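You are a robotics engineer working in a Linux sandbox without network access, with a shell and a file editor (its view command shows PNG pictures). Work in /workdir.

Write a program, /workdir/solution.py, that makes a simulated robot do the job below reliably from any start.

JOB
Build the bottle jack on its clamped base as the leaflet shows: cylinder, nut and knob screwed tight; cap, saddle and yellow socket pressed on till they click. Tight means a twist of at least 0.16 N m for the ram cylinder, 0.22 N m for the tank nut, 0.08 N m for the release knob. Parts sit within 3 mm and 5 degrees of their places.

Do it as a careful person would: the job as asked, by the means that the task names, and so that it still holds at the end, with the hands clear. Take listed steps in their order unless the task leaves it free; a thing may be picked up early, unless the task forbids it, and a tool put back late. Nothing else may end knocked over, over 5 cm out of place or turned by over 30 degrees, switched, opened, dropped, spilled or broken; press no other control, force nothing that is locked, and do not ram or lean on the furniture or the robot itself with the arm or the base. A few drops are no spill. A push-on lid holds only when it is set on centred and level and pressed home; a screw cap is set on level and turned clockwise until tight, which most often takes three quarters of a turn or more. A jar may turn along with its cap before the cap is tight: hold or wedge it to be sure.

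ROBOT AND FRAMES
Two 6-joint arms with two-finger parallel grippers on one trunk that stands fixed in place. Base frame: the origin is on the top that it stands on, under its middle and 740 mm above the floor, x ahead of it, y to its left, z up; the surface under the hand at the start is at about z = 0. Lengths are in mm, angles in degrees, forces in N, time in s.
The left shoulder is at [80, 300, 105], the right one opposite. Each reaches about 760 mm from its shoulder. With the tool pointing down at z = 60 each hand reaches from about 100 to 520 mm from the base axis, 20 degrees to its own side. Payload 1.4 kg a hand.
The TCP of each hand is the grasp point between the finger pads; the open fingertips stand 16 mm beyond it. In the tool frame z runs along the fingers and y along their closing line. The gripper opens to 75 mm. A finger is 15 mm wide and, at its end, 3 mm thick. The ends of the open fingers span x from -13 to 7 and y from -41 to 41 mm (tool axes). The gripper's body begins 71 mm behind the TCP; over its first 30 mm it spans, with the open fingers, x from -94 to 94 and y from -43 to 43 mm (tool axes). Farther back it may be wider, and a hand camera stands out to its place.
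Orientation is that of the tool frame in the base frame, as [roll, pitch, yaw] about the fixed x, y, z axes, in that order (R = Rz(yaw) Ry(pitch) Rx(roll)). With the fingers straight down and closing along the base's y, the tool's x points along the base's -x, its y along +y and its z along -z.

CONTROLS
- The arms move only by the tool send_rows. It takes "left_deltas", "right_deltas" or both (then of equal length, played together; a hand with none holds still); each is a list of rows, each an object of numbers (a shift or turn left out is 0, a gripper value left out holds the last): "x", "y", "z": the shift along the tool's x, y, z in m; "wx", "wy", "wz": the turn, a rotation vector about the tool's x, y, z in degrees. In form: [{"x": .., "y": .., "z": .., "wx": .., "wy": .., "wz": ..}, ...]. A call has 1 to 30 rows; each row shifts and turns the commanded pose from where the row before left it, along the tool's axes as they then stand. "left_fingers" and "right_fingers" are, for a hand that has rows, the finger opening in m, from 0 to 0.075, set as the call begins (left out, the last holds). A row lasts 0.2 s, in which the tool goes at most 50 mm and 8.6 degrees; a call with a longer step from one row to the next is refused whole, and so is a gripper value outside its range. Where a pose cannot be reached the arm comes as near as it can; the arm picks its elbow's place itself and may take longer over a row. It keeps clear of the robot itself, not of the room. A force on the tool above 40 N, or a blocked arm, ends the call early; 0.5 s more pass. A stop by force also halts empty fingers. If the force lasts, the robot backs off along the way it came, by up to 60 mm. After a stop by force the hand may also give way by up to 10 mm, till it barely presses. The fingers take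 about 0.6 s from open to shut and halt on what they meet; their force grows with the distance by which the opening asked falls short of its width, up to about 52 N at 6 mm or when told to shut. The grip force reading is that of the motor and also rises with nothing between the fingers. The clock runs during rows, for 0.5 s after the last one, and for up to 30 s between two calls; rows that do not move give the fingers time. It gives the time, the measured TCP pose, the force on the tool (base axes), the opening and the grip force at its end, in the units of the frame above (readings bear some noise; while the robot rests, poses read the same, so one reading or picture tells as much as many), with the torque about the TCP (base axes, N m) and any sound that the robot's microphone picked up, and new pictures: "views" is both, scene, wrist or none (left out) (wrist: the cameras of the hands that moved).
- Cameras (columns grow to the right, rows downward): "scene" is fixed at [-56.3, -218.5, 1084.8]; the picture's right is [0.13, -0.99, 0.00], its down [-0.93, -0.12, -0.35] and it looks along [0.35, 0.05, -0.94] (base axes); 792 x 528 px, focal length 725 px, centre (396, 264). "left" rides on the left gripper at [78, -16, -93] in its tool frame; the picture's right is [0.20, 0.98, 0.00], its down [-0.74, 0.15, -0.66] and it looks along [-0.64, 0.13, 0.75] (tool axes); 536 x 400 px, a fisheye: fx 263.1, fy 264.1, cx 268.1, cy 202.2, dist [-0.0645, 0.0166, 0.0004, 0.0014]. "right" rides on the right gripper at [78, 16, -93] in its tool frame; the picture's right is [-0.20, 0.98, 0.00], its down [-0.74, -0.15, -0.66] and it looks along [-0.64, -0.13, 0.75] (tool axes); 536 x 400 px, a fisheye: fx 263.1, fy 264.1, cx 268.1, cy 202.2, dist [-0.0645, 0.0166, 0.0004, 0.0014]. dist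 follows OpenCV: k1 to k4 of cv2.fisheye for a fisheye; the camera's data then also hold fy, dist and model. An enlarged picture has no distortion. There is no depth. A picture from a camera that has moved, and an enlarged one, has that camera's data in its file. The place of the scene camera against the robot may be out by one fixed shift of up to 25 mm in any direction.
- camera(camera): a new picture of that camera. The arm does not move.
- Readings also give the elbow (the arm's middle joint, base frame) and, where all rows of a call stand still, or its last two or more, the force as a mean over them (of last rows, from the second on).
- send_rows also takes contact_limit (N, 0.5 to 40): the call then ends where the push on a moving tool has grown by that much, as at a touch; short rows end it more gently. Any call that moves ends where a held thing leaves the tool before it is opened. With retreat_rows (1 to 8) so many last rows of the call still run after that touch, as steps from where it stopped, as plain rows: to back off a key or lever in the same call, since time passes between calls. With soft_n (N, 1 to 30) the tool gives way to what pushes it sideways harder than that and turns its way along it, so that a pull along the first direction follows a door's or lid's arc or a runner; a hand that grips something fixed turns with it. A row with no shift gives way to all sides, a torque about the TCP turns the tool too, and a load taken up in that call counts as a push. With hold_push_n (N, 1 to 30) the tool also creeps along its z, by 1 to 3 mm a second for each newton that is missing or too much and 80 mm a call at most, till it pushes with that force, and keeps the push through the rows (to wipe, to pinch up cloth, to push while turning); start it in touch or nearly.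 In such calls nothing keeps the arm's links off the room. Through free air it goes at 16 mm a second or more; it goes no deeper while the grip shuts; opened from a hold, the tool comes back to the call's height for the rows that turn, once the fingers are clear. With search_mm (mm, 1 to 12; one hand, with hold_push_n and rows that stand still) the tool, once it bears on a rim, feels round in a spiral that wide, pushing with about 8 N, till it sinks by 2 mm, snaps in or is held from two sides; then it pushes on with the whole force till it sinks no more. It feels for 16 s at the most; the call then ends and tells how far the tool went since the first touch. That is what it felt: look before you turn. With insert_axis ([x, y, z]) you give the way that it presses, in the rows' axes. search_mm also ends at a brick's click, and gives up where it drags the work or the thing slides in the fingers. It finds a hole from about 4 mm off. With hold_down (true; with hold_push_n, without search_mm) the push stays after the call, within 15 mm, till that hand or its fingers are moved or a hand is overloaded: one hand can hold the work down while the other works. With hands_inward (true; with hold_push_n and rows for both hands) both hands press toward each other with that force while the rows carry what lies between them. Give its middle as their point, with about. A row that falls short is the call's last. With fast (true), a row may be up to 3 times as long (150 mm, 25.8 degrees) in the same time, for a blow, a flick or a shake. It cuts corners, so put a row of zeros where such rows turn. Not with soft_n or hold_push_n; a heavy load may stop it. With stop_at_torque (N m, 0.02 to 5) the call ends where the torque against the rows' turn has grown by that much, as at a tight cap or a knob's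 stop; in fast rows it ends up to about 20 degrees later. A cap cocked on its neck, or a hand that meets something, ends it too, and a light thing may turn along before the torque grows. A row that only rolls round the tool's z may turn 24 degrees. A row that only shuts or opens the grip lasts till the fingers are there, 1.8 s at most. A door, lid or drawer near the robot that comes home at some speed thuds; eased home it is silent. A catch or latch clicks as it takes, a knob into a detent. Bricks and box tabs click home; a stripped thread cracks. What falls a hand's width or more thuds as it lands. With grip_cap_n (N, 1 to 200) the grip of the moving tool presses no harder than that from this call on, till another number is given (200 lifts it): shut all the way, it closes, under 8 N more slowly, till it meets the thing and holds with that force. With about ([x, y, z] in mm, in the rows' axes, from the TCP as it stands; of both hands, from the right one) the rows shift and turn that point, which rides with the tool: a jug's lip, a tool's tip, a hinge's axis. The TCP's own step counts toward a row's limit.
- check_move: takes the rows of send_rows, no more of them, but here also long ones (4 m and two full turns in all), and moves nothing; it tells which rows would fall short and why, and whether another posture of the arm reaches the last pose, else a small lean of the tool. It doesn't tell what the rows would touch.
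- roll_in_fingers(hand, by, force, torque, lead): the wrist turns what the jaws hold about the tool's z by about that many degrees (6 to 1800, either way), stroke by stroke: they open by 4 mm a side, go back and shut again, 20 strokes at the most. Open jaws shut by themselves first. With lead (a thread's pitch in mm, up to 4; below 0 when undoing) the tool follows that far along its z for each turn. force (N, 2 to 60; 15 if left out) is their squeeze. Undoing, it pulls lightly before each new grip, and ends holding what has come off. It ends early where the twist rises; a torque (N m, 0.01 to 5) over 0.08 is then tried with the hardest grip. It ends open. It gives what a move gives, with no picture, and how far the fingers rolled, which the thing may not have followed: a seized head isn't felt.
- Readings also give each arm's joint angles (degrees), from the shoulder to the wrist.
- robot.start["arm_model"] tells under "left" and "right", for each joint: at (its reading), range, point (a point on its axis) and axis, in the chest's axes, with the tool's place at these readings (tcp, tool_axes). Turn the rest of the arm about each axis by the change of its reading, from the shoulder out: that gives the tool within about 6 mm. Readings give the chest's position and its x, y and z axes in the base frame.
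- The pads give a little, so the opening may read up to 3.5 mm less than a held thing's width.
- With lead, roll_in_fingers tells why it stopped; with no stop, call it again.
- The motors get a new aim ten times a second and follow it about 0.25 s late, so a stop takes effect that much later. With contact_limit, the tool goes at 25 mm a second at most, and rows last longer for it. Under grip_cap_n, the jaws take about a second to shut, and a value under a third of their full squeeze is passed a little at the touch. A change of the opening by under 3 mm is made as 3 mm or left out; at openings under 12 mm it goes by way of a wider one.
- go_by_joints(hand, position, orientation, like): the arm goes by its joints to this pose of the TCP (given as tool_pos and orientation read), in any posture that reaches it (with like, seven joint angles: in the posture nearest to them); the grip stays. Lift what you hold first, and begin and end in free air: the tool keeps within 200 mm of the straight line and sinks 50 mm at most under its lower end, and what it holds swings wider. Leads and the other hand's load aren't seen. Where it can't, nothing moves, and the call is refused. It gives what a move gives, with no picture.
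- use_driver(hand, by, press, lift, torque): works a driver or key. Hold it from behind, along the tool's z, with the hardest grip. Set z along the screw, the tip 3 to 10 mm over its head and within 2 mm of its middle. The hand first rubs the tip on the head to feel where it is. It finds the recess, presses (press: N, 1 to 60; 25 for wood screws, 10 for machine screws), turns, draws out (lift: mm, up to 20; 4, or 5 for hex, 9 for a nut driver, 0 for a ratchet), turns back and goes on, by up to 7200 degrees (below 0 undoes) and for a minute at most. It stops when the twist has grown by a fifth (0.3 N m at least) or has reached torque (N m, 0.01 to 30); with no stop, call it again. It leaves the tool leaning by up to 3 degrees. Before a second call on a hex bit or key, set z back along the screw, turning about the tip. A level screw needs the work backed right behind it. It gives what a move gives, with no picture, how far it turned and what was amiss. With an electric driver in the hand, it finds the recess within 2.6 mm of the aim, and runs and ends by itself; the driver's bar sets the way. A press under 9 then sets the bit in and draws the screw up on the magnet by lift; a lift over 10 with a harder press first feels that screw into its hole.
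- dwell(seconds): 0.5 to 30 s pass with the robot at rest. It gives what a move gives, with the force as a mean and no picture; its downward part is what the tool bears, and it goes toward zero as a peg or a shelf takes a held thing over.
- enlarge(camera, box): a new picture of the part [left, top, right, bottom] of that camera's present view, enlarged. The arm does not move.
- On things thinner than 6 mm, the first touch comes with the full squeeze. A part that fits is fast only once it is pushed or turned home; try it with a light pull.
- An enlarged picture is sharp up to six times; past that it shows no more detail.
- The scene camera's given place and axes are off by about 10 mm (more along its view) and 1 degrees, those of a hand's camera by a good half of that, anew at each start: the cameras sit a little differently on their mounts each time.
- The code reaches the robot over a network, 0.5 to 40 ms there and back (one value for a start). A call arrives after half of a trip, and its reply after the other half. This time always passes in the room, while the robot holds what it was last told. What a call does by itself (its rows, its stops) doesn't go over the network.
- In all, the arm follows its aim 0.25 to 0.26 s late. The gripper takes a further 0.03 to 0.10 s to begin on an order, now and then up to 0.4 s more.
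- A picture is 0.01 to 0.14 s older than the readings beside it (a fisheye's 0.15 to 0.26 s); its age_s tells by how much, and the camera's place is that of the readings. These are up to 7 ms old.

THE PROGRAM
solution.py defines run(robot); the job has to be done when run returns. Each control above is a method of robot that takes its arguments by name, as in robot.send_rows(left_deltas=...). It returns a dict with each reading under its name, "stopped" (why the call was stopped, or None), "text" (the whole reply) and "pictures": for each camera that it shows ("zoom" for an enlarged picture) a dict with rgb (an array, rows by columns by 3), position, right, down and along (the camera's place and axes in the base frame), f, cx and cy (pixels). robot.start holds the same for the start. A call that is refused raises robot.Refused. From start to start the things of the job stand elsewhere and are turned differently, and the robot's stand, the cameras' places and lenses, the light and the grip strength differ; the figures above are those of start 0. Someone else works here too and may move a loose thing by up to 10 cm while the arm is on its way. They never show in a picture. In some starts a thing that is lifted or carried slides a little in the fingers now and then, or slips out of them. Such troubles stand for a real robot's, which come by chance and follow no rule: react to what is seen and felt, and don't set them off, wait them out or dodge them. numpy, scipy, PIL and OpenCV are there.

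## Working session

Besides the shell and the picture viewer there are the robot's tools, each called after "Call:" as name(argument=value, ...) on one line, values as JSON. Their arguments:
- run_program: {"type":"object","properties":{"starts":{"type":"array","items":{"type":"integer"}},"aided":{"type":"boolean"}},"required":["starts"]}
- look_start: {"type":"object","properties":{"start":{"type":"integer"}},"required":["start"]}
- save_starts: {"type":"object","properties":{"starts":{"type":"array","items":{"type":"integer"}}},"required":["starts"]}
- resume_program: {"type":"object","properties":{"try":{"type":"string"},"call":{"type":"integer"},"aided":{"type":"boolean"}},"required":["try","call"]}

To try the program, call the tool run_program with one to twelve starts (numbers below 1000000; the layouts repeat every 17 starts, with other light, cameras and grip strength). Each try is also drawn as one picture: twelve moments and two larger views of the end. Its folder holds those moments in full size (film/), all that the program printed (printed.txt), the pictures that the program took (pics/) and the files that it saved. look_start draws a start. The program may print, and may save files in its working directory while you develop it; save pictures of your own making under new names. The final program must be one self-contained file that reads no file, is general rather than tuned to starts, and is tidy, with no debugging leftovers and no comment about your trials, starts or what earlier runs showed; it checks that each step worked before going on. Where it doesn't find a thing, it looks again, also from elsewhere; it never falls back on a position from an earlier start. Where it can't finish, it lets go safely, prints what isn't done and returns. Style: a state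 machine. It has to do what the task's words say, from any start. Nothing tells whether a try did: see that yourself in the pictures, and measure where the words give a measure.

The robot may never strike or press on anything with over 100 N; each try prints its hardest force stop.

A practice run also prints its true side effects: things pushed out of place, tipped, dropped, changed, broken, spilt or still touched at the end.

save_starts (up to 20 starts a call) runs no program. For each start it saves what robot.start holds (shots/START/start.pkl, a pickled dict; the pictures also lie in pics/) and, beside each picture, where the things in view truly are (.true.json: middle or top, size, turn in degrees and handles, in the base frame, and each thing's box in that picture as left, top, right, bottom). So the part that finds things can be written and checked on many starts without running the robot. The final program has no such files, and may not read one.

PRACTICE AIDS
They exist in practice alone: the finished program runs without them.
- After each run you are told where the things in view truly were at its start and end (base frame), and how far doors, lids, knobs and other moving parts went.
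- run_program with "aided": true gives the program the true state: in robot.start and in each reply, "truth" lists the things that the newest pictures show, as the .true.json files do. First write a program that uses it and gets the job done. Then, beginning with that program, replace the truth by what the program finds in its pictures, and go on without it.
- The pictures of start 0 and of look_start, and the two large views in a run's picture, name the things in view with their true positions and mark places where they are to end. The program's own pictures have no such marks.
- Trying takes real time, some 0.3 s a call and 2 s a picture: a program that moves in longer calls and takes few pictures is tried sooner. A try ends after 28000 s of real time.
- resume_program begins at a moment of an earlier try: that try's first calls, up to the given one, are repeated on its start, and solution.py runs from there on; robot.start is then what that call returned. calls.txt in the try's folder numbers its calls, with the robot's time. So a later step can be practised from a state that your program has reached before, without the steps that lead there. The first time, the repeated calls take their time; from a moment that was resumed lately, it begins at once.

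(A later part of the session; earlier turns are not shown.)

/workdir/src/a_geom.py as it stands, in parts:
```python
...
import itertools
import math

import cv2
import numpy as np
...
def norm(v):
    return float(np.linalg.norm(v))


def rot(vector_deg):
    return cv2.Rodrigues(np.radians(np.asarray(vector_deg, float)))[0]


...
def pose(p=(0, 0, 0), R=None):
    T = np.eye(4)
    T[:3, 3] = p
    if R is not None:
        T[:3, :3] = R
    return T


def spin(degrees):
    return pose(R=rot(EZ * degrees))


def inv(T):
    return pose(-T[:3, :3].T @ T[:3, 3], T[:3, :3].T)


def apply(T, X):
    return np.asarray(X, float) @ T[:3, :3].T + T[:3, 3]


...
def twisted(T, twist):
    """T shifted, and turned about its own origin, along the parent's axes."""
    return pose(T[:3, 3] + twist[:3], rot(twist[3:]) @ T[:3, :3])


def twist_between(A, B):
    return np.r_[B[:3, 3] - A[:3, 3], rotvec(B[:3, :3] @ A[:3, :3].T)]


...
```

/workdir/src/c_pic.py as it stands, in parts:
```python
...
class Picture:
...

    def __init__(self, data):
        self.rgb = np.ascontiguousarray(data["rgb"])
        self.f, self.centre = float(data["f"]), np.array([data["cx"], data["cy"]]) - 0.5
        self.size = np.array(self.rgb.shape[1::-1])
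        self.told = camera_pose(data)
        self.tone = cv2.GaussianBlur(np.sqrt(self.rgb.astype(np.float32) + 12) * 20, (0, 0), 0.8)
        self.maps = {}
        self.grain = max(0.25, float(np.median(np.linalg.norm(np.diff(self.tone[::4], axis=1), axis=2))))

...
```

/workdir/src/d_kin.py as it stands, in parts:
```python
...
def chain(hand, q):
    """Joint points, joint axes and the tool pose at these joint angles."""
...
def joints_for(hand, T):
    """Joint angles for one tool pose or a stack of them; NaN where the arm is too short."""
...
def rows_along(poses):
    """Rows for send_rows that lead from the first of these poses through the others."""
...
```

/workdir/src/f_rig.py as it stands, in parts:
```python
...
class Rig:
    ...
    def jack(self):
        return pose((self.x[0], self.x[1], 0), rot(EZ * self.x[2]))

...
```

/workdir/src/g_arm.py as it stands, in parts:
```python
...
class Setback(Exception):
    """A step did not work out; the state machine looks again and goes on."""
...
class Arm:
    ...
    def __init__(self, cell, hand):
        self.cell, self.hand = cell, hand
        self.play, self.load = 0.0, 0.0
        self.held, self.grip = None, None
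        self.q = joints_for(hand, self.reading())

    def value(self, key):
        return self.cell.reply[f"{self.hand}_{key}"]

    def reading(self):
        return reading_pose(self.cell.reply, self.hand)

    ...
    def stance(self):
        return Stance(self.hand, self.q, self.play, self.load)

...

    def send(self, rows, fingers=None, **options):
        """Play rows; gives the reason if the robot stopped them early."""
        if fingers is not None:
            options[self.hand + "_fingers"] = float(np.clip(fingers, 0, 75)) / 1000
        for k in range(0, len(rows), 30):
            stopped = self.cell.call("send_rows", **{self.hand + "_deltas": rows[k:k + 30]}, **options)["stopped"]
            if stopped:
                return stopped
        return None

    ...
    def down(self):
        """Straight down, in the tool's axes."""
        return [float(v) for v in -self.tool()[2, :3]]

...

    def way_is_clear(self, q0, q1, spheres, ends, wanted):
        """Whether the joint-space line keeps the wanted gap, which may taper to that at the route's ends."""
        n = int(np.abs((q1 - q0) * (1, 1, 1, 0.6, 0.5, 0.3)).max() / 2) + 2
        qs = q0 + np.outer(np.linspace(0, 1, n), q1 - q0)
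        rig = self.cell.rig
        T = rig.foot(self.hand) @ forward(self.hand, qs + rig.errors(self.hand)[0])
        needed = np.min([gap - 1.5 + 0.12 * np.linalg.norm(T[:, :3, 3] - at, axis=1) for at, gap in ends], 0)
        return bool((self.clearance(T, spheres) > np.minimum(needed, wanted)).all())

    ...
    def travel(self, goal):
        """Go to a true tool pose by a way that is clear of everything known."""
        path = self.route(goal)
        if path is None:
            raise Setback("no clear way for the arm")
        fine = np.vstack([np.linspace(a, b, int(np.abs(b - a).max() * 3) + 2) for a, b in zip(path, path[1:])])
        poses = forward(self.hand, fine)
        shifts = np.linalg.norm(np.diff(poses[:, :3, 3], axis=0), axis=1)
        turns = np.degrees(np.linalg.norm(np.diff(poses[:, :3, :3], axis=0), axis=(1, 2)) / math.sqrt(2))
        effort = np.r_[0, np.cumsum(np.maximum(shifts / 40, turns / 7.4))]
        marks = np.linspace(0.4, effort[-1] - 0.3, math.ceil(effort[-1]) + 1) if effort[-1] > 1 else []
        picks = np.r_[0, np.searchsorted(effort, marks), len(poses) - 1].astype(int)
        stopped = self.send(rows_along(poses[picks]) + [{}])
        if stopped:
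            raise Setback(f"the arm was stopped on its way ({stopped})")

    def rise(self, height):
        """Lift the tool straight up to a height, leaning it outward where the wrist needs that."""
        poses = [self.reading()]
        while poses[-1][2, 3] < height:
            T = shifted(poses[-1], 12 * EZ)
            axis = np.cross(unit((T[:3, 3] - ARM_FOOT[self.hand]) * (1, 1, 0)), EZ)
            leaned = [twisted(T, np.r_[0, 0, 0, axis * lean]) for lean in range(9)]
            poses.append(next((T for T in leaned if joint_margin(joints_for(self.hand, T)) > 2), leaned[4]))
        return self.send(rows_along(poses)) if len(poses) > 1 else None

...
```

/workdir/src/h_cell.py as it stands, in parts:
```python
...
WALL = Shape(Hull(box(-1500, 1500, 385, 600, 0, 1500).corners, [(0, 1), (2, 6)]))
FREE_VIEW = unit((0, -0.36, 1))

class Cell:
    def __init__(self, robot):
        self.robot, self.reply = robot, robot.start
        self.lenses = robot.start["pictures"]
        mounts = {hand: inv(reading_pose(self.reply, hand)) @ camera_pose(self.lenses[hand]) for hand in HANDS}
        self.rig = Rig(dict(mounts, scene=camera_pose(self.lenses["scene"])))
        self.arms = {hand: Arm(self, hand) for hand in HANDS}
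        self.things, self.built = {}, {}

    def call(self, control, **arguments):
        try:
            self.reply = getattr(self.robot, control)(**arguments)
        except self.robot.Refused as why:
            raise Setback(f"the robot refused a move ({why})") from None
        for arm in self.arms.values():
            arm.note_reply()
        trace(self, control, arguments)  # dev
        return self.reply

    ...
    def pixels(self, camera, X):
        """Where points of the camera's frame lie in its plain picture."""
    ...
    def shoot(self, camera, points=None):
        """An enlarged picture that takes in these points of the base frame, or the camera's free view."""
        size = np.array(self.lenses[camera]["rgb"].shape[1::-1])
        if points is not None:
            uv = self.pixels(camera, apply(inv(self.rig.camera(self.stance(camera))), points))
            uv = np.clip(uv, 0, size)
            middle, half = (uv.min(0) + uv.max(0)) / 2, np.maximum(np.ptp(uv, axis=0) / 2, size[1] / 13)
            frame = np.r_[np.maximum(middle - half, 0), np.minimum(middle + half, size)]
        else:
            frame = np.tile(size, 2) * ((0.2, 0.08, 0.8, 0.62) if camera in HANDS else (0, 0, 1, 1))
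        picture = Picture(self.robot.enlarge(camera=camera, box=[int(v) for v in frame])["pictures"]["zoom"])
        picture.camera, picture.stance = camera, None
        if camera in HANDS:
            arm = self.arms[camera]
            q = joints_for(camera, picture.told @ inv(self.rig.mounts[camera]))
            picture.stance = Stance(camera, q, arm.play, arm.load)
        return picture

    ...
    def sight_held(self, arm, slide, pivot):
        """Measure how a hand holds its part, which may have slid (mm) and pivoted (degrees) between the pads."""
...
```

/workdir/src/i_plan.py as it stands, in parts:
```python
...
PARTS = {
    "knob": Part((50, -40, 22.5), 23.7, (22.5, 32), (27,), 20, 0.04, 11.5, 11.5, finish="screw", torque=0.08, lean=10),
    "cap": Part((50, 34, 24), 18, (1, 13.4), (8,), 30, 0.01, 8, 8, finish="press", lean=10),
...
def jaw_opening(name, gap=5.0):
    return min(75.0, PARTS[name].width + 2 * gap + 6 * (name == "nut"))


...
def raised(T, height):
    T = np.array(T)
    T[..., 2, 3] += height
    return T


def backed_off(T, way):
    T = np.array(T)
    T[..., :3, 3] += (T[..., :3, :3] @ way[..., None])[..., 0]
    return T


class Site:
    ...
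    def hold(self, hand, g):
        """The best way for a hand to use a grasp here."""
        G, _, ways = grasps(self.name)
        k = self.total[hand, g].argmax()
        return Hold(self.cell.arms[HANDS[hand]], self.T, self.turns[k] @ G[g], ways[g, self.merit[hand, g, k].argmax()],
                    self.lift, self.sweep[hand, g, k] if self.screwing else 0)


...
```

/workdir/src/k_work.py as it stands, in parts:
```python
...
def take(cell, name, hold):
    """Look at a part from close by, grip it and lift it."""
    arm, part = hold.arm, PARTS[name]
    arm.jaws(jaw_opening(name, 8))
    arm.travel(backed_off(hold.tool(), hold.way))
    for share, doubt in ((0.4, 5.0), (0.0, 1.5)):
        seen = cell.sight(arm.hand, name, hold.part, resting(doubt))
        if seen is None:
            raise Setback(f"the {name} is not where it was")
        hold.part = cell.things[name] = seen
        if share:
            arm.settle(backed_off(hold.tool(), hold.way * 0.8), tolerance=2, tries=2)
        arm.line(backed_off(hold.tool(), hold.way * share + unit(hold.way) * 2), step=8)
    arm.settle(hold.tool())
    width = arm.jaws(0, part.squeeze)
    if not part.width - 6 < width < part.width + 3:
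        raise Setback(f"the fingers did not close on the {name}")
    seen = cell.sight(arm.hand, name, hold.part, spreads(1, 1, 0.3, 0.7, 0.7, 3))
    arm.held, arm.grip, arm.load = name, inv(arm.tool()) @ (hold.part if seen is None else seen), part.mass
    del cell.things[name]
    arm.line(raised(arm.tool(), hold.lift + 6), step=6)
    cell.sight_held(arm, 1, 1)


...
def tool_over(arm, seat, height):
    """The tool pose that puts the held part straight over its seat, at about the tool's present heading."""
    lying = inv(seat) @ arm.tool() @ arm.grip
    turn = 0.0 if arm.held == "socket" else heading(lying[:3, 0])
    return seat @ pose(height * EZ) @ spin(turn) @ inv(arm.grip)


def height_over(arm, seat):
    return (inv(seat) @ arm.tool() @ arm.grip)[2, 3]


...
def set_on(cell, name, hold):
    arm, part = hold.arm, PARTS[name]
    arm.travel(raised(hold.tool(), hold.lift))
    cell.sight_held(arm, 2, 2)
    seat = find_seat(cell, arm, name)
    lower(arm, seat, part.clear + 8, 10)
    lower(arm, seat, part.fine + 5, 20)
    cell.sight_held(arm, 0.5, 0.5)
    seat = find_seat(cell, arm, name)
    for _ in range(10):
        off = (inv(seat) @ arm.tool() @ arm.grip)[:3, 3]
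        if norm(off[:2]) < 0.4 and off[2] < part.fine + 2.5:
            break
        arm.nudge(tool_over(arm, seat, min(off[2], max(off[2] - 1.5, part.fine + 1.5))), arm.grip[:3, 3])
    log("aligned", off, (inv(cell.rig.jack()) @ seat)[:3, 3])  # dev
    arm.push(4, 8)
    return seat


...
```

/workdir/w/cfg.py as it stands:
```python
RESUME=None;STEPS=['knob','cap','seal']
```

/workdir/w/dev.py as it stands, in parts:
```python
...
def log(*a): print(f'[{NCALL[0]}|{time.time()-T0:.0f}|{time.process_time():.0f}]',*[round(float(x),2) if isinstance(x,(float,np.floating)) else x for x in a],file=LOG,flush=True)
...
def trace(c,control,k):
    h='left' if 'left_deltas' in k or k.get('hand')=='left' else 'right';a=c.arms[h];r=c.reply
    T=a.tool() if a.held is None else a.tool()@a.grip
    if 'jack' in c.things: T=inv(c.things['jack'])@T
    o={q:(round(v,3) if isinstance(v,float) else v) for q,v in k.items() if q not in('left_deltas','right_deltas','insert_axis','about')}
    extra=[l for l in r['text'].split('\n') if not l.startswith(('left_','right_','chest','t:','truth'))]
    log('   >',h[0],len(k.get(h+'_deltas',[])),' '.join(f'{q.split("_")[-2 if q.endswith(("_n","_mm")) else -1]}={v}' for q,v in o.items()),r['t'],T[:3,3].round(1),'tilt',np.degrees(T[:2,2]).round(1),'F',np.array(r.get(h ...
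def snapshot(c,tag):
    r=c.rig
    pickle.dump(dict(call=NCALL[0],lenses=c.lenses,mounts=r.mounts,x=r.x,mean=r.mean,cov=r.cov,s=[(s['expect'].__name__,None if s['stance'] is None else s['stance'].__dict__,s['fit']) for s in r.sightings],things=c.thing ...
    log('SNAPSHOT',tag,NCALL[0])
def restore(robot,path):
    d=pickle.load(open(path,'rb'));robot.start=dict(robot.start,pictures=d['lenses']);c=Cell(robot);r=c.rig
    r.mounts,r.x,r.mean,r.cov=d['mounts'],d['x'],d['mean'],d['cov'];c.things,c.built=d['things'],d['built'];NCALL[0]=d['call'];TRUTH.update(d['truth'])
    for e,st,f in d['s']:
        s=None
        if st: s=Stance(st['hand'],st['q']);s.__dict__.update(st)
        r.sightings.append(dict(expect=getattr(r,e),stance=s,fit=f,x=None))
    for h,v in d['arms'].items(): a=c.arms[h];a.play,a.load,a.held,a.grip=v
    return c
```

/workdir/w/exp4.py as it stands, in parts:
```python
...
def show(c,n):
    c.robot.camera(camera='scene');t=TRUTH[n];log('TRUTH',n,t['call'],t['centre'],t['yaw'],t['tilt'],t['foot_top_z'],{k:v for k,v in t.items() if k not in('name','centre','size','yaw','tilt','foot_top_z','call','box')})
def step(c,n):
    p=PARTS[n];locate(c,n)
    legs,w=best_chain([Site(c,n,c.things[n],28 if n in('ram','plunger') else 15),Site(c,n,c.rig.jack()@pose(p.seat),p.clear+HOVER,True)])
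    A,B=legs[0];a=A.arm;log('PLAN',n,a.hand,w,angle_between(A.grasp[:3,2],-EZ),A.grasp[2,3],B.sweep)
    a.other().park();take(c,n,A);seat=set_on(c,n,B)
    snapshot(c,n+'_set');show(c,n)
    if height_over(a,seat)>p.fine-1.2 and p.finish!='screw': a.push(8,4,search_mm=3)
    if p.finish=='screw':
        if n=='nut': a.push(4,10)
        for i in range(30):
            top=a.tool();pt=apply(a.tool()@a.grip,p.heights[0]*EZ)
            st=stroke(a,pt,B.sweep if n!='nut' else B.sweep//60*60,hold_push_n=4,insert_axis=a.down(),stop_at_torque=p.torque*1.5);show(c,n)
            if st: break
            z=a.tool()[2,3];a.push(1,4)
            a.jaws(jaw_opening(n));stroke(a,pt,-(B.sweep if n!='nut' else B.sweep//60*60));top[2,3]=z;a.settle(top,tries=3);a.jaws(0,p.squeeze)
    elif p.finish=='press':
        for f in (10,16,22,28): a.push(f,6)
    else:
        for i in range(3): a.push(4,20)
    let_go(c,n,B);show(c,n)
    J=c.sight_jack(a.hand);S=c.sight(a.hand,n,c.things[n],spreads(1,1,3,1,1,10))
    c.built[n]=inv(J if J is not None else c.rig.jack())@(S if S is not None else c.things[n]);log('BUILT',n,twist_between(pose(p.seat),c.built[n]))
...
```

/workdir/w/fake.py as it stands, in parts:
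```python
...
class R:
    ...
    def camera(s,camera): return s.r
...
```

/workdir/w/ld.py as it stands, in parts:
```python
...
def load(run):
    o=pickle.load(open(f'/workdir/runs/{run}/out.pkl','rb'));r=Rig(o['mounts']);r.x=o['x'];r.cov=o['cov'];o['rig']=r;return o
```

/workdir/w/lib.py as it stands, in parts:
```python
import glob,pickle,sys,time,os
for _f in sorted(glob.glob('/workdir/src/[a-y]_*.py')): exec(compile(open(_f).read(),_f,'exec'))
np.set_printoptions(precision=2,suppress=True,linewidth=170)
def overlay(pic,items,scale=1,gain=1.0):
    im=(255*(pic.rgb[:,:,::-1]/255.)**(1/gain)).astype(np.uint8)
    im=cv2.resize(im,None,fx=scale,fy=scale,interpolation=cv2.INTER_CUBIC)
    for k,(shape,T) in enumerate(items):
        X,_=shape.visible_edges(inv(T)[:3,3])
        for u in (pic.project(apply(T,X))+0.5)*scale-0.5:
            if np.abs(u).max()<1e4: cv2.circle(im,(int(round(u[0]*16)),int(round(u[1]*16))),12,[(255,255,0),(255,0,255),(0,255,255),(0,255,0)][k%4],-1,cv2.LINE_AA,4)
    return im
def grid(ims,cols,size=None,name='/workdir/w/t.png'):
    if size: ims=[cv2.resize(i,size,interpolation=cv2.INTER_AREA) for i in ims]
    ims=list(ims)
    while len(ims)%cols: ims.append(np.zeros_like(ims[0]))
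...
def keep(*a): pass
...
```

```bash
cd /workdir && sed -i "s/('left_','right_','chest','t:','truth')/('left_','right_','chest','t:','truth','left joints','right joints')/" w/dev.py && cat > w/lg <<'E'
#!/bin/bash
# lg run from to
cat /workdir/runs/$1*/log.txt | awk -F'[[|]' -v a=${2:-0} -v b=${3:-99999} '{if($0~/^\[[0-9]+\|/)n=$2; if(n+0>=a+0&&n+0<=b+0)print}' | sed -E 's/ (right|left) joints allow.*//; s/^\[([0-9]+)\|[0-9]+\|[0-9]+\]/\1/; s/\[ +/[/g; s/ +\]/]/g' | tr -s ' ' | cut -c1-220
E
chmod +x w/lg; w/lg 010 118 250| grep -A1 torque= | grep -v '^--' | tail -8;  w/lg 010 250 | grep -v '> r 3 [0-9]'
```

```text
202 > r 22 push=4 torque=0.12 402.1 [53.7 -38.5 21.3] tilt [-0.4 -0.9] F [-1.6 -2. 6.9] Tz 0.02 w 22.8 19.8
203 TRUTH knob 203 [334.0, -14.0, 40.0] 42.0 0 [23.0, 56.0] {}
210 > r 22 push=4 torque=0.12 419.9 [53.3 -38.7 20.3] tilt [-0.9 -0.9] F [-0.7 -1.1 6.1] Tz 0.04 w 22.8 19.5
211 TRUTH knob 211 [334.0, -14.0, 39.0] -72.0 0 [23.0, 56.0] {}
219 > r 22 push=4 torque=0.12 438.4 [53.1 -38.6 17.8] tilt [-0.8 -1.2] F [-3.4 -3.4 6.8] Tz 0.02 w 23.1 18.2
220 TRUTH knob 220 [334.0, -14.0, 39.0] 171.0 0 [22.0, 55.0] {}
228 > r 22 push=4 torque=0.12 455.0 [47.7 -35.3 18.2] tilt [0.5 -1.5] F [0.5 0.1 -1.] Tz -0.1 w 23.1 18.7
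229 TRUTH knob 229 [334.0, -14.0, 39.0] 142.0 0 [22.0, 55.0] {}
250 > r 5 477.7 [75.7 -90.2 17.7] tilt [-0.3 0.3] F [0.3 0.2 -0.5] Tz 0.0 w 17.0 30.4
251 held cap 0.63 0.61 [0.01 -0.15 0.1 0.27 0.02 -0.]
252 > r 16 481.6 [47.6 32.2 52.6] tilt [0.5 -0.] F [2.4 2.2 0.] Tz -0.07 w 17.0 30.3
253 held cap 0.5 0.6 [-0.2 0.39 -0.32 0.46 0.21 -0.]
254 jack right 0.73 0.67 [0.12 -0.32 -0.64 0.13 0.03 -0.08]
255 > r 4 483.1 [50.6 34.8 42.1] tilt [0.2 -0.] F [0.6 1.1 1.] Tz 0.02 w 17.0 30.5
258 held cap 0.43 0.6 [0.04 0.08 -0.03 0.3 -0.23 -0.]
259 jack right 0.72 0.56 [-0.22 -0.35 -0.64 0.05 -0.03 -0.02]
264 aligned [-0.06 0.24 7.54] [50.36 34.42 24.25]
265 > r 8 push=4 493.4 [50.2 34.4 24.4] tilt [0.5 -0.5] F [2.1 2.1 3.] Tz 0.0 w 17.0 30.8
265 SNAPSHOT cap_set 265
266 TRUTH cap 266 [408.0, -14.0, 33.0] 47.0 1 [25.0, 40.0] {}
267 > r 6 push=10 495.1 [50.8 34.5 22.8] tilt [0.6 -1.3] F [1.1 2.3 7.8] Tz -0.05 w 17.0 30.5
268 > r 6 push=16 496.9 [50.7 34.4 22.3] tilt [0.7 -1.8] F [1.7 3.3 13.8] Tz -0.02 w 17.0 30.0
269 > r 6 push=22 498.6 [50.5 34.1 21.6] tilt [0.9 -3.1] F [-0.9 1.6 17.1] Tz -0.02 w 17.0 30.7
270 > r 6 push=28 500.4 [50. 33.8 20.8] tilt [1. -4.2] F [-3.7 0.6 23.] Tz 0.02 w 17.0 30.0
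271 > r 6 push=1 502.1 [49.2 33. 21.8] tilt [0.3 -3.] F [-6.7 -3.1 13.] Tz -0.01 w 17.0 30.6
272 > r 3 cap=200 fingers=0.028 503.4 [45.5 36.8 22.4] tilt [0.9 -3.5] F [-4. -0.9 11.3] Tz -0.07 w 28.2 0.1
273 > r 5 504.9 [50.9 34.2 35.3] tilt [0.6 1.5] F [-4.3 -4.1 0.7] Tz 0.0 w 27.9 0.0
274 TRUTH cap 274 [408.0, -14.0, 32.0] 47.0 0 [24.0, 39.0] {}
275 jack right 0.72 0.64 [0.25 -0.44 0.62 -0.01 0.13 0.03]
276 sight right cap 0.51 1.0 [0.2 0.55 2.86 -0.91 3.6 0.25]
276 BUILT cap [-0.61 0.19 0.32 0.6 -0.65 135.06]
276 SNAPSHOT seal 276
277 > r 18 509.5 [296.8 -85.8 130.5] tilt [1.6 -1.] F [-3. -0.7 -1.] Tz -0.06 w 27.9 0.0
278 sight right seal 0.84 1.0 [-1.3 7.97 -0.08 0.05 0.01 0.01]
278 PLAN seal right -3.9 0.0 15.3 0
279 > r 3 cap=200 fingers=0.074 511.5 [296.7 -85.7 129.5] tilt [1.7 -1.3] F [-0.4 -0.3 -0.1] Tz 0.0 w 73.8 0.1
280 > r 6 513.3 [284.1 -91.1 42.2] tilt [-0.3 0.1] F [0.1 -1. 0.7] Tz -0.03 w 73.8 0.0
281 sight right seal 0.9 1.0 [1.19 0.71 0.42 0.02 -0.03 -0.01]
283 > r 2 515.4 [281.8 -92.2 34.9] tilt [0.1 -0.] F [0.1 -0.3 0.2] Tz -0.01 w 73.8 0.2
284 sight right seal 0.92 1.0 [-0.2 -0.27 -0.28 0.02 0.03 0.]
285 > r 2 516.4 [281.4 -91.5 30.9] tilt [0. 0.2] F [-0.7 1. 1.] Tz -0.01 w 73.8 0.0
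290 > r 3 cap=8 fingers=0.0 523.3 [282.5 -91.1 27.5] tilt [0. 0.1] F [0.2 0.3 -0.1] Tz 0.0 w 57.1 12.0
291 sight right seal 0.9 0.93 [1. 0.12 0.24 -0.1 0.3 0.04]
292 > r 5 524.9 [282.8 -91.6 30.5] tilt [-0.2 0.6] F [1.2 -0.3 -1.3] Tz 0.03 w 57.1 11.9
293 held seal 0.87 0.93 [-0.26 -0.22 -0.02 0.04 -0.07 -0.]
294 > r 21 529.8 [0.5 2.2 47.6] tilt [0.1 -0.1] F [-2.2 -2.3 -1.] Tz -0.02 w 57.1 11.9
295 held seal 0.88 0.93 [-0.16 0.13 -4.07 0.13 -0.2 -0.]
296 jack right 0.67 0.75 [-0.07 -1.41 -1.45 0.14 -0.14 0.16]
297 > r 4 531.3 [1.4 1.2 31.6] tilt [-0.2 -0.1] F [3.5 4.4 0.6] Tz 0.01 w 57.1 12.2
299 held seal 0.92 0.93 [-0.08 0.09 -0.11 0.14 0.03 -0.]
300 jack right 0.7 0.72 [0.05 -0.52 -1.03 0.12 -0.11 0.1]
307 aligned [-0.09 0.04 9.92] [0.64 0.67 18.37]
308 > r 8 push=4 542.7 [-1. 2.3 25.4] tilt [0.5 -0.5] F [1.1 1.9 3.5] Tz 0.04 w 57.1 10.2
308 SNAPSHOT seal_set 308
309 TRUTH seal 309 [376.0, 38.0, 29.0] -15.0 1 [26.0, 31.0] {}
310 > r 20 push=4 547.3 [-0.7 2.4 24.] tilt [0.5 -0.6] F [2.5 3.8 5.9] Tz 0.0 w 57.1 9.9
311 > r 20 push=4 551.8 [-0.9 2.1 23.8] tilt [0.6 -1.] F [1.5 2.6 5.7] Tz -0.01 w 57.1 10.4
312 > r 20 push=4 556.4 [-1. 2.1 23.7] tilt [0.7 -1.] F [1. 2. 6.] Tz -0.02 w 57.1 10.1
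313 > r 6 push=1 558.1 [-1. 2.1 23.9] tilt [0.7 -1.] F [-0.5 -0.1 4.3] Tz 0.0 w 57.1 10.0
314 > r 3 cap=200 fingers=0.068 559.4 [-0.4 1.8 20.] tilt [0.6 -1.] F [-0.7 -0.4 1.7] Tz -0.04 w 68.0 0.1
316 TRUTH seal 316 [374.0, 36.0, 20.0] -15.0 0 [18.0, 22.0] {}
317 jack right 0.71 0.78 [-0.08 -0.01 -0.08 0.03 -0.01 0.02]
318 sight right seal 0.77 0.69 [-1.96 -0.98 -5.36 -0.6 1.18 0.41]
318 BUILT seal [-0. -0. 0.3 -0.05 0.24 75.]
```

```bash
cd /workdir && grep -h "allow a turn" runs/010_start0/log.txt | sed -E 's/\|.*z of: \[[^]]*\]//' | grep -v '^\[[0-9]*$'; cd w; cat > a5.py <<'E'
from lib import *
D=pickle.load(open('../runs/009_start0/out.pkl','rb'))
E=[];Tq=[]
for d in D[1:]:
    q=joints_for('right',d[1]);p,a,T=chain('right',q)
    Tq.append(np.cross(a,(T[:3,3]-p)/1000)@d[3]+a@d[4]);E.append(np.radians(q-joints_for('right',d[0])))
E=np.array(E);Tq=np.array(Tq)
for j in range(6):
    c=np.polyfit(E[:,j],Tq[:,j],1);print(j,c,np.std(Tq[:,j]-np.polyval(c,E[:,j])),np.std(Tq[:,j]))
E
python3 a5.py; cat > ov.py <<'E'
from lib import *
run=glob.glob(f'/workdir/runs/{sys.argv[1]}*')[0]
fs=sorted(glob.glob(run+'/ov/*.jpg'));sel=[]
for a in sys.argv[2:]:
    lo,_,hi=a.partition('-');sel+=[f for f in fs if int(lo)<=int(os.path.basename(f)[:4])<=int(hi or lo)]
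n=len(sel);cols=min(n,3 if n<=6 else 4 if n<=12 else 6);s=min(450,1300//cols)
grid([cv2.imread(f) for f in sel],cols,(s,s))
E
python3 ov.py 010 50 59 65 251 258 259 293 295 300 318
```

```text
[228 stopped in row 6 (right hand): the torque grew by the amount asked; the commanded pose is now the measured one
[267 heard: snap
[269 heard: pop
[273 heard: snap
0 [23.62  0.03] 0.16306979956909198 0.17224372189695653
1 [-27.01   0.11] 0.18878046130349768 0.2174134516456689
2 [67.61  0.01] 0.4084933082474067 0.5381607741573724
3 [-39.9   -0.05] 0.3061781731944228 0.34624955617493924
4 [-3.83  0.01] 0.08508210110569994 0.08625101585607067
5 [ 4.81 -0.  ] 0.04122052602522617 0.044407433810893834
```

View /workdir/w/t.png

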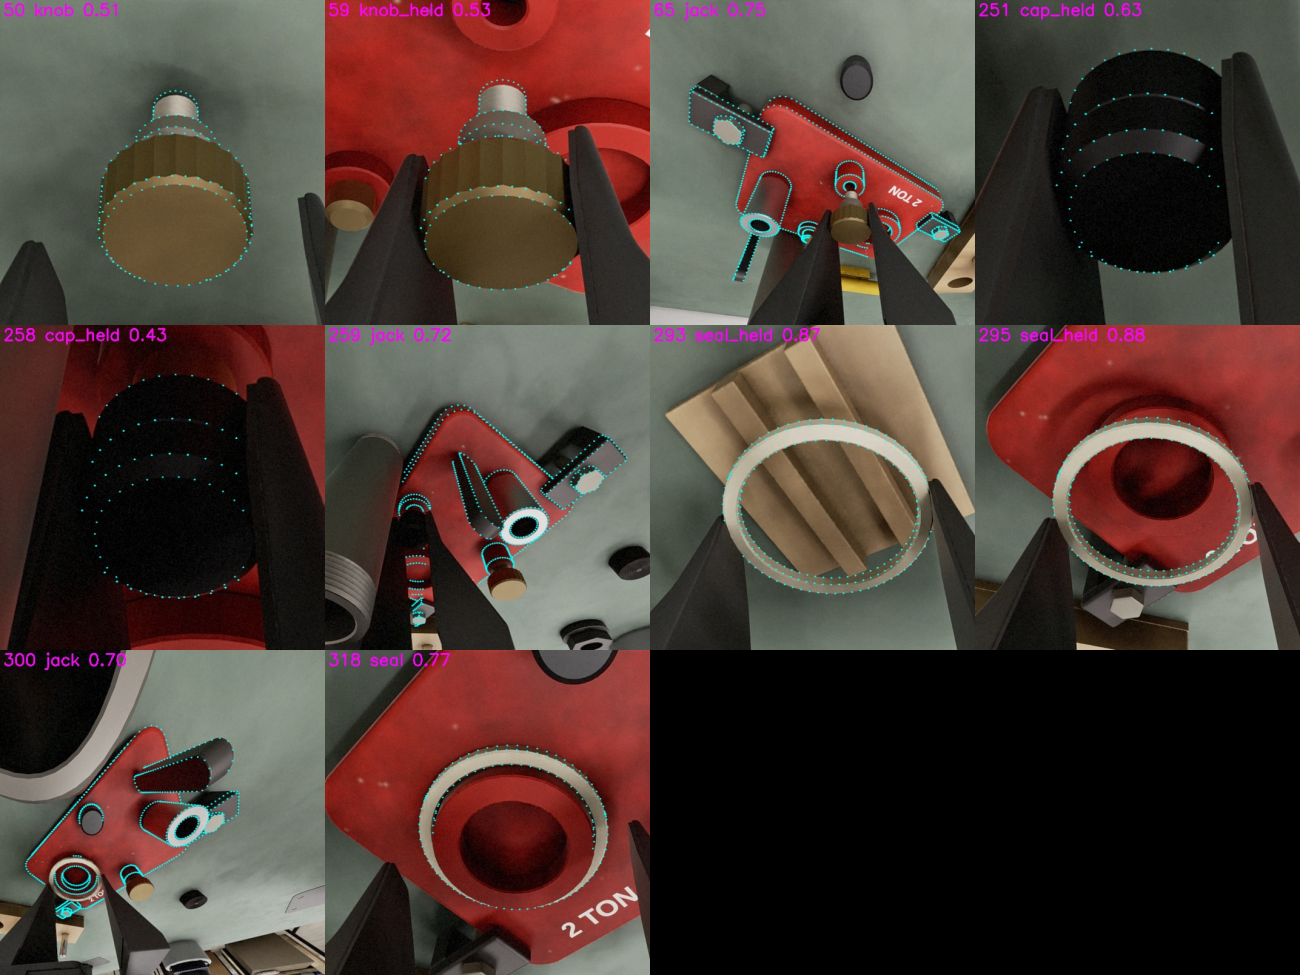

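```bash
cd /workdir
python3 - <<'E'
s=open('/workdir/src/g_arm.py').read()
a=s.index('    def send(self');b=s.index('    def way_is_clear')
s=s[:a]+'''    def send(self, aims=(), rest=2, fingers=None, **options):
        """Lead the arm's aim through these poses; gives the reason if the robot stopped early."""
        if fingers is not None:
            options[self.hand + "_fingers"] = float(np.clip(fingers, 0, 75)) / 1000
        aims = [self.aim, *aims]
        if not np.isfinite(aims).all():
            raise Setback("a pose is out of reach")
        rows, self.aim = rows_along(aims) + [{}] * rest, aims[-1]
        for k in range(0, len(rows), 30):
            stopped = self.cell.call("send_rows", **{self.hand + "_deltas": rows[k:k + 30]}, **options)["stopped"]
            if stopped:
                self.aim = self.reading()
                return stopped
        return None

    def reading_for(self, T):
        return self.cell.rig.reading_for(self.hand, T, self.play, self.load)

    def lead(self):
        """How far the aim lies beyond where the soft joints have got to."""
        return twist_between(self.reading(), self.aim)

    def line(self, goal, step=20.0, lead=1.0, **options):
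        """Go straight to a true tool pose, by at most `step` mm a row, keeping this share of the aim's lead."""
        target = self.reading_for(goal)
        if not np.isfinite(target).all():
            raise Setback("a pose is out of reach")
        way = twist_between(self.aim, twisted(target, self.lead() * lead))
        n = max(1, math.ceil(norm(way[:3]) / step), math.ceil(norm(way[3:]) / 6))
        return self.send([twisted(self.aim, way * (k + 1) / n) for k in range(n)], **options)

    def relax(self):
        """Stop pressing on whatever the tool touches."""
        self.line(self.tool(), 6, lead=0)

    def nudge(self, goal, point, **options):
        """Move so that a point riding with the tool gets to where the goal puts it; small turns are let be."""
        tool = self.tool()
        turn = twist_between(tool, goal)[3:]
        R = rot(turn * (norm(turn) > 0.7)) @ tool[:3, :3]
        return self.line(pose(apply(goal, point) - R @ point, R), 6, **options)

    def settle(self, goal, tolerance=0.9, tries=6):
        """Work the joints' friction out of the tool's place; height counts for less."""
        for _ in range(tries):
            if norm((goal - self.tool())[:3, 3] * (1, 1, 0.7)) < tolerance:
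                break
            self.nudge(goal, np.zeros(3))

    def push(self):
        """The force with which the tool presses down."""
        force = self.cell.reply.get(self.hand + "_mean force") or self.value("ft_force")
        return force[2] + 9.81 * self.load

    def jaws(self, opening, squeeze=200):
        self.send(rest=3, fingers=opening, grip_cap_n=squeeze)
        return self.value("gripper_width")

'''+s[b:]
s=s.replace("self.send(rows_along(poses[picks]) + [{}])","self.send([twisted(T, np.r_[0, 0, 10 * self.load, 0, 0, 0]) for T in poses[picks[1:]]], 1)")
s=s.replace("self.send(rows_along(poses)) if","self.send(poses[1:], 0) if")
s=s.replace("        self.q = joints_for(hand, self.reading())\n","        self.aim, self.q = self.reading(), joints_for(hand, self.reading())\n")
open('/workdir/src/g_arm.py','w').write(s)

s=open('/workdir/src/c_pic.py').read()
s=s.replace('''    def __init__(self, data):
        self.rgb = np.ascontiguousarray(data["rgb"])
        self.f, self.centre = float(data["f"]), np.array([data["cx"], data["cy"]]) - 0.5
''','''    def __init__(self, data, sharpest=math.inf):
        scale = max(0.5, min(1.0, math.ceil(8 * min(sharpest / data["f"], 1)) / 8))
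        self.rgb = cv2.resize(np.ascontiguousarray(data["rgb"]), None, fx=scale, fy=scale, interpolation=cv2.INTER_AREA)
        self.f, self.centre = scale * data["f"], scale * np.array([data["cx"], data["cy"]]) - 0.5
''')
open('/workdir/src/c_pic.py','w').write(s)
s=open('/workdir/src/h_cell.py').read()
s=s.replace('''        if points is not None:
            uv = self.pixels(camera, apply(inv(self.rig.camera(self.stance(camera))), points))
            uv = np.clip(uv, 0, size)
''','''        sharpest = math.inf
        if points is not None:
            X = apply(inv(self.rig.camera(self.stance(camera))), points)
            uv, sharpest = np.clip(self.pixels(camera, X), 0, size), PIXELS_PER_MM * max(X[:, 2].mean(), 50)
''').replace('''["pictures"]["zoom"])''','''["pictures"]["zoom"], sharpest)''').replace("FREE_VIEW = ","PIXELS_PER_MM = 6.0\nFREE_VIEW = ",1)
s=s.replace('''        trace(self''','''        self.heard += re.findall(r"snap|click|pop|crack|thud", " ".join(re.findall(r"heard:.*", self.reply["text"])))
        trace(self''').replace("self.things, self.built = {}, {}","self.things, self.built, self.heard = {}, {}, []")
open('/workdir/src/h_cell.py','w').write(s)
s=open('/workdir/src/a_geom.py').read()
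s=s.replace("import math\n","import math\nimport re\n")
open('/workdir/src/a_geom.py','w').write(s)

s=open('/workdir/src/k_work.py').read()
a=s.index('    for _ in range(10):\n        off')
s=s[:a]+'''    for k in range(30):
        off = (inv(seat) @ arm.tool() @ arm.grip)[:3, 3]
        if off[2] < part.fine - 3:
            break
        touching = arm.push() > 4
        if touching:
            cell.sight_held(arm, 1, 1)
            off = (inv(seat) @ arm.tool() @ arm.grip)[:3, 3]
            if off[2] < part.fine - 1.5 or k > 18:
                break
        astray = norm(off[:2]) > 0.45 and part.fine < off[2] < part.fine + 2.5
        arm.nudge(tool_over(arm, seat, off[2] - 1.3 * (not touching and not astray)), arm.grip[:3, 3])
    log("entered", off, (inv(cell.rig.jack()) @ seat)[:3, 3])  # dev
    for k in range(30):
        if arm.push() > 5:
            break
        height = height_over(arm, seat)
        arm.line(raised(arm.tool(), -np.clip(height / 3, 2, 10)), 6, lead=np.array([0.8, 0.8, 1, 1, 1, 1]))
    cell.sight_held(arm, 1, 1)
    log("stalled", (inv(seat) @ arm.tool() @ arm.grip)[:3, 3])  # dev
    return seat


def let_go(cell, name, hold):
    arm = hold.arm
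    arm.relax()
    cell.things[name] = arm.tool() @ arm.grip
    arm.jaws(jaw_opening(name))
    arm.held, arm.load = None, 0.0
    arm.line(backed_off(arm.tool(), hold.way), step=8)


def stroke(arm, axis, start, degrees, step=6.0, press=0.0, **options):
    """Turn the tool about an upright axis, clockwise from above, from a pose on."""
    n = math.ceil(abs(degrees) / step)
    tools = [axis @ spin(-degrees * k / n) @ inv(axis) @ start for k in range(n + 1)]
    return arm.send([raised(arm.reading_for(T), -press) for T in tools], **options)


'''
s=s.replace('''        if share:
            arm.settle(backed_off(hold.tool(), hold.way * 0.8), tolerance=2, tries=2)
''','''        if share:
            arm.settle(backed_off(hold.tool(), hold.way), tolerance=4, tries=2)
''')
open('/workdir/src/k_work.py','w').write(s)
s=open('/workdir/src/i_plan.py').read()
s=s.replace("(50, -40, 22.5), 23.7, (22.5, 32), (27,), 20, 0.04, 11.5, 11.5","(50, -40, 22), 23.7, (22.5, 32), (27,), 20, 0.04, 12, 12")
open('/workdir/src/i_plan.py','w').write(s)
s=open('/workdir/w/exp4.py').read()
a=s.index("    if height_over(a,seat)>p.fine-1.2");b=s.index("    let_go(c,n,B)")
s=s[:a]+'''    if p.finish=='screw':
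        sw=B.sweep if n!='nut' else B.sweep//60*60;top=tool_over(a,seat,height_over(a,seat)+.7);a.load=0
        for i in range(30):
            st=stroke(a,seat,top,sw,press=4,stop_at_torque=p.torque*1.5);show(c,n)
            if st: break
            a.relax();a.jaws(jaw_opening(n));top=raised(top,-1.4*sw/360)
            stroke(a,seat,seat@spin(-sw)@inv(seat)@top,-sw,step=8);a.settle(top,1.5,tries=2);a.jaws(0,p.squeeze)
        snapshot(c,n+'_tight')
    elif p.finish=='press':
        for f in range(14):
            if 'snap' in c.heard or a.push()>28: break
            a.nudge(tool_over(a,seat,height_over(a,seat)-2.5),a.grip[:3,3])
        c.heard.clear()
'''+s[b:]
open('/workdir/w/exp4.py','w').write(s)
s=open('/workdir/w/dev.py').read()
s=s.replace("(a.play,a.load,a.held,a.grip)","(a.play,a.load,a.held,a.grip,a.aim)").replace("a.play,a.load,a.held,a.grip=v","a.play,a.load,a.held,a.grip,a.aim=v").replace("'Tz',","'L',a.lead()[:3].round(1),'Tz',")
open('/workdir/w/dev.py','w').write(s)
E
echo "RESUME=None;STEPS=list(PARTS)" > w/cfg.py; w/mk.sh w/exp4.py w/cfg.py
```

```text
(no output)
```

Call:
run_program(starts=[0,4], aided=true)

```text
start 0: the program ran to its end; ended at 350 s after 213 calls; force stops 0; side effects: none; picture: runs/011_start0/film.png
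truly, at the start (base frame, mm): tank seal middle [282.0, -246.0, 14.0], turned -81.0 degrees; jack ram middle [345.0, 170.0, 77.0], turned -59.0 degrees; oil tank middle [410.0, 345.0, 50.0], turned -23.0 degrees; pump plunger middle [295.0, 140.0, 36.0], turned -59.0 degrees; overload valve cap middle [285.0, -39.0, 8.0], turned 4.0 degrees; release knob middle [260.0, -119.0, 17.0], turned 131.0 degrees; ram cylinder middle [442.0, -23.0, 56.0], turned 68.0 degrees; tank nut middle [113.0, 35.0, 12.0], turned -74.0 degrees; jack saddle middle [210.0, -67.0, 8.0], turned 104.0 degrees; handle socket middle [484.0, 89.0, 16.0], turned -169.0 degrees; valve stand middle [430.0, -200.0, 11.0], turned -90.0 degrees; tube rack middle [351.0, 174.0, 13.0], turned -59.0 degrees; seal rest middle [282.0, -246.0, 6.0], turned -81.0 degrees; leaflet middle [599.0, -386.0, 133.0], turned -84.0 degrees
truly, at the end (base frame, mm): tank seal middle [448.0, 132.0, 2.0], turned 117.0 degrees; jack ram middle [345.0, 170.0, 77.0], turned -59.0 degrees; oil tank middle [410.0, 345.0, 50.0], turned -23.0 degrees; pump plunger middle [295.0, 140.0, 36.0], turned -59.0 degrees; overload valve cap middle [408.0, -14.0, 32.0], turned 2.0 degrees; release knob middle [334.0, -14.0, 43.0], turned -109.0 degrees; ram cylinder middle [442.0, -23.0, 56.0], turned 68.0 degrees; tank nut middle [113.0, 35.0, 12.0], turned -74.0 degrees; jack saddle middle [210.0, -67.0, 8.0], turned 104.0 degrees; handle socket middle [484.0, 89.0, 16.0], turned -169.0 degrees; tube rack middle [351.0, 174.0, 13.0], turned -59.0 degrees; valve stand middle [430.0, -200.0, 11.0], turned -90.0 degrees; seal rest middle [282.0, -246.0, 6.0], turned -81.0 degrees

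start 4: the program ran to its end; ended at 748 s after 498 calls; force stops 0; side effects: ja nut is still touched; picture: runs/011_start4/film.png
truly, at the start (base frame, mm): tank seal middle [169.0, -168.0, 14.0], turned -93.0 degrees; jack ram middle [399.0, 313.0, 77.0], turned -91.0 degrees; oil tank middle [161.0, 176.0, 50.0], turned -74.0 degrees; pump plunger middle [341.0, 314.0, 36.0], turned -91.0 degrees; overload valve cap middle [476.0, 182.0, 8.0], turned 10.0 degrees; release knob middle [519.0, -110.0, 17.0], turned 119.0 degrees; ram cylinder middle [169.0, 437.0, 56.0], turned 34.0 degrees; tank nut middle [244.0, 327.0, 12.0], turned 95.0 degrees; jack saddle middle [264.0, -317.0, 8.0], turned 95.0 degrees; handle socket middle [305.0, -93.0, 16.0], turned 53.0 degrees; tube rack middle [406.0, 313.0, 13.0], turned -91.0 degrees; valve stand middle [430.0, -100.0, 11.0], turned -90.0 degrees; leaflet middle [659.0, -187.0, 133.0], turned -88.0 degrees; seal rest middle [169.0, -168.0, 6.0], turned -93.0 degrees
truly, at the end (base frame, mm): tank seal middle [374.0, 136.0, 20.0], turned -45.0 degrees; jack ram middle [374.0, 136.0, 89.0], turned -120.0 degrees; oil tank middle [374.0, 135.0, 72.0], turned -92.0 degrees; pump plunger middle [329.0, 313.0, 36.0], turned -91.0 degrees; overload valve cap middle [408.0, 86.0, 32.0], turned 59.0 degrees; release knob middle [334.0, 86.0, 39.0], turned -35.0 degrees; ram cylinder middle [374.0, 136.0, 79.0], turned 24.0 degrees; tank nut middle [244.0, 327.0, 12.0], turned 95.0 degrees; jack saddle middle [264.0, -317.0, 8.0], turned 95.0 degrees; tube rack middle [395.0, 312.0, 13.0], turned -91.0 degrees; seal rest middle [169.0, -168.0, 6.0], turned -93.0 degrees
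```

```bash
cd /workdir && for s in 0 4; do w/lg 011_start$s | grep -E "PLAN|entered|stalled|BUILT|heard|stopped|Error|Setback|File"; done
```

```text
44 PLAN knob right -1.02 10.0 34.88 120
74 entered [-0.5 1.14 8.89] [50.03 -39.7 22.06]
79 stalled [-0.39 1.3 6.68]
143 > r 23 torque=0.12 268.9 [49.9 -39.1 28.5] tilt [0.1 -0.6] F [-0.6 -0.6 0.4] L [-3.2 3.9 -7.] Tz -0.05 w 23.1 17.7 stopped in row 3 (right hand): the torque grew by the amount asked; the commanded pose is now the mea
150 BUILT knob [-0.37 0.79 4.06 -0.1 0.77 -139.64]
152 PLAN cap right -3.12 0.0 18.5 0
175 entered [0.05 0.32 4.85] [50.47 34.38 24.43]
184 stalled [-0.09 0.58 0.21]
193 > r 3 322.8 [50.1 33.8 22.7] tilt [0.3 -0.2] F [-1.2 1.5 10.2] L [-0.7 -4.1 -27.4] Tz 0.01 w 17.0 30.6 heard: snap
199 BUILT cap [-0.35 -0.22 -0.47 0.19 -0.03 90.45]
201 PLAN seal right -3.92 0.0 15.3 0
213 > r 21 349.8 [-13.5 5.6 89.1] tilt [5.5 -4.1] F [-4.6 -6.7 -2.9] L [-4. -12.5 -46.6] Tz -0.02 w 41.1 0.2 heard: thud stopped in row 19 (right hand): the held thing left the tool; the commanded pose is now the measure
 File "solution.py", line 1579, in run
 File "solution.py", line 1555, in step
 File "solution.py", line 1427, in set_on
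 File "solution.py", line 989, in travel
 raise Setback(f"the arm was stopped on its way ({stopped})")
<run_path>.Setback: the arm was stopped on its way (stopped in row 19 (right hand): the held thing left the tool; the commanded pose is now the measured one)
44 PLAN knob right -1.63 20.0 36.87 120
80 entered [-1. 0.41 8.5] [49.46 -40.73 22.24]
86 stalled [-2.02 0.64 5.93]
213 > r 23 torque=0.12 413.4 [49.4 -40.4 23.1] tilt [0. 0.5] F [0.6 2.2 0.5] L [-4.5 8.6 -6.9] Tz -0.04 w 22.9 17.7 stopped in row 3 (right hand): the torque grew by the amount asked; the commanded pose is now the measur
220 BUILT knob [-2.01 0.62 -0.83 -0.13 0.51 -75.94]
223 PLAN cap left -3.18 0.0 18.5 0
258 entered [-0.55 -0.41 1.8] [50.3 33.76 23.92]
265 stalled [0.04 -0.09 0.35]
271 > l 3 479.4 [50.9 33.4 22.6] tilt [-0.7 -0.] F [2.1 -0.4 10.] L [-0.1 1.9 -22.2] Tz 0.02 w 16.9 27.4 heard: snap
277 BUILT cap [0.12 0.02 0.27 -0.29 -0.13 150.43]
280 PLAN seal left -4.27 10.0 15.09 0
309 entered [0.34 0.44 4.97] [0.11 -0.11 17.82]
315 stalled [0.7 0.59 2.]
322 BUILT seal [0.74 0.22 0.59 0.27 -0.19 45.48]
324 PLAN cylinder left -0.74 20.0 85.0 120
349 entered [0.08 0.45 4.8] [-0.41 0.16 18.99]
353 stalled [0.36 0.37 2.95]
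355 > l 23 torque=0.24 580.5 [-0.1 3. 22.] tilt [-0.3 -0.4] F [-2.6 2.1 -2.8] L [-0.2 -0.4 -5.2] Tz -0.02 w 31.5 29.9 stopped in row 4 (left hand): the torque grew by the amount asked; the commanded pose is now the measu
362 BUILT cylinder [0.09 1.08 3.01 -0.29 0.39 113.98]
364 PLAN ram left -2.51 30.0 134.09 0
389 entered [-0.21 0.2 108.92] [0.41 -1.54 19.45]
412 stalled [0.7 4.14 -1.77]
419 BUILT ram [0.51 2.2 -0.32 1.1 0.01 -29.6]
421 PLAN tank right -1.09 50.0 80.0 0
463 entered [0.25 0.48 0.97] [0.1 0.16 21.73]
480 stalled [-1.61 -0.69 -0.66]
487 BUILT tank [-0.27 0.57 0.43 0.1 0.29 -0.09]
490 PLAN nut left -2.22 30.0 26.09 120
 File "solution.py", line 1579, in run
 File "solution.py", line 1555, in step
 File "solution.py", line 1382, in take
 raise Setback(f"the fingers did not close on the {name}")
<run_path>.Setback: the fingers did not close on the nut
```

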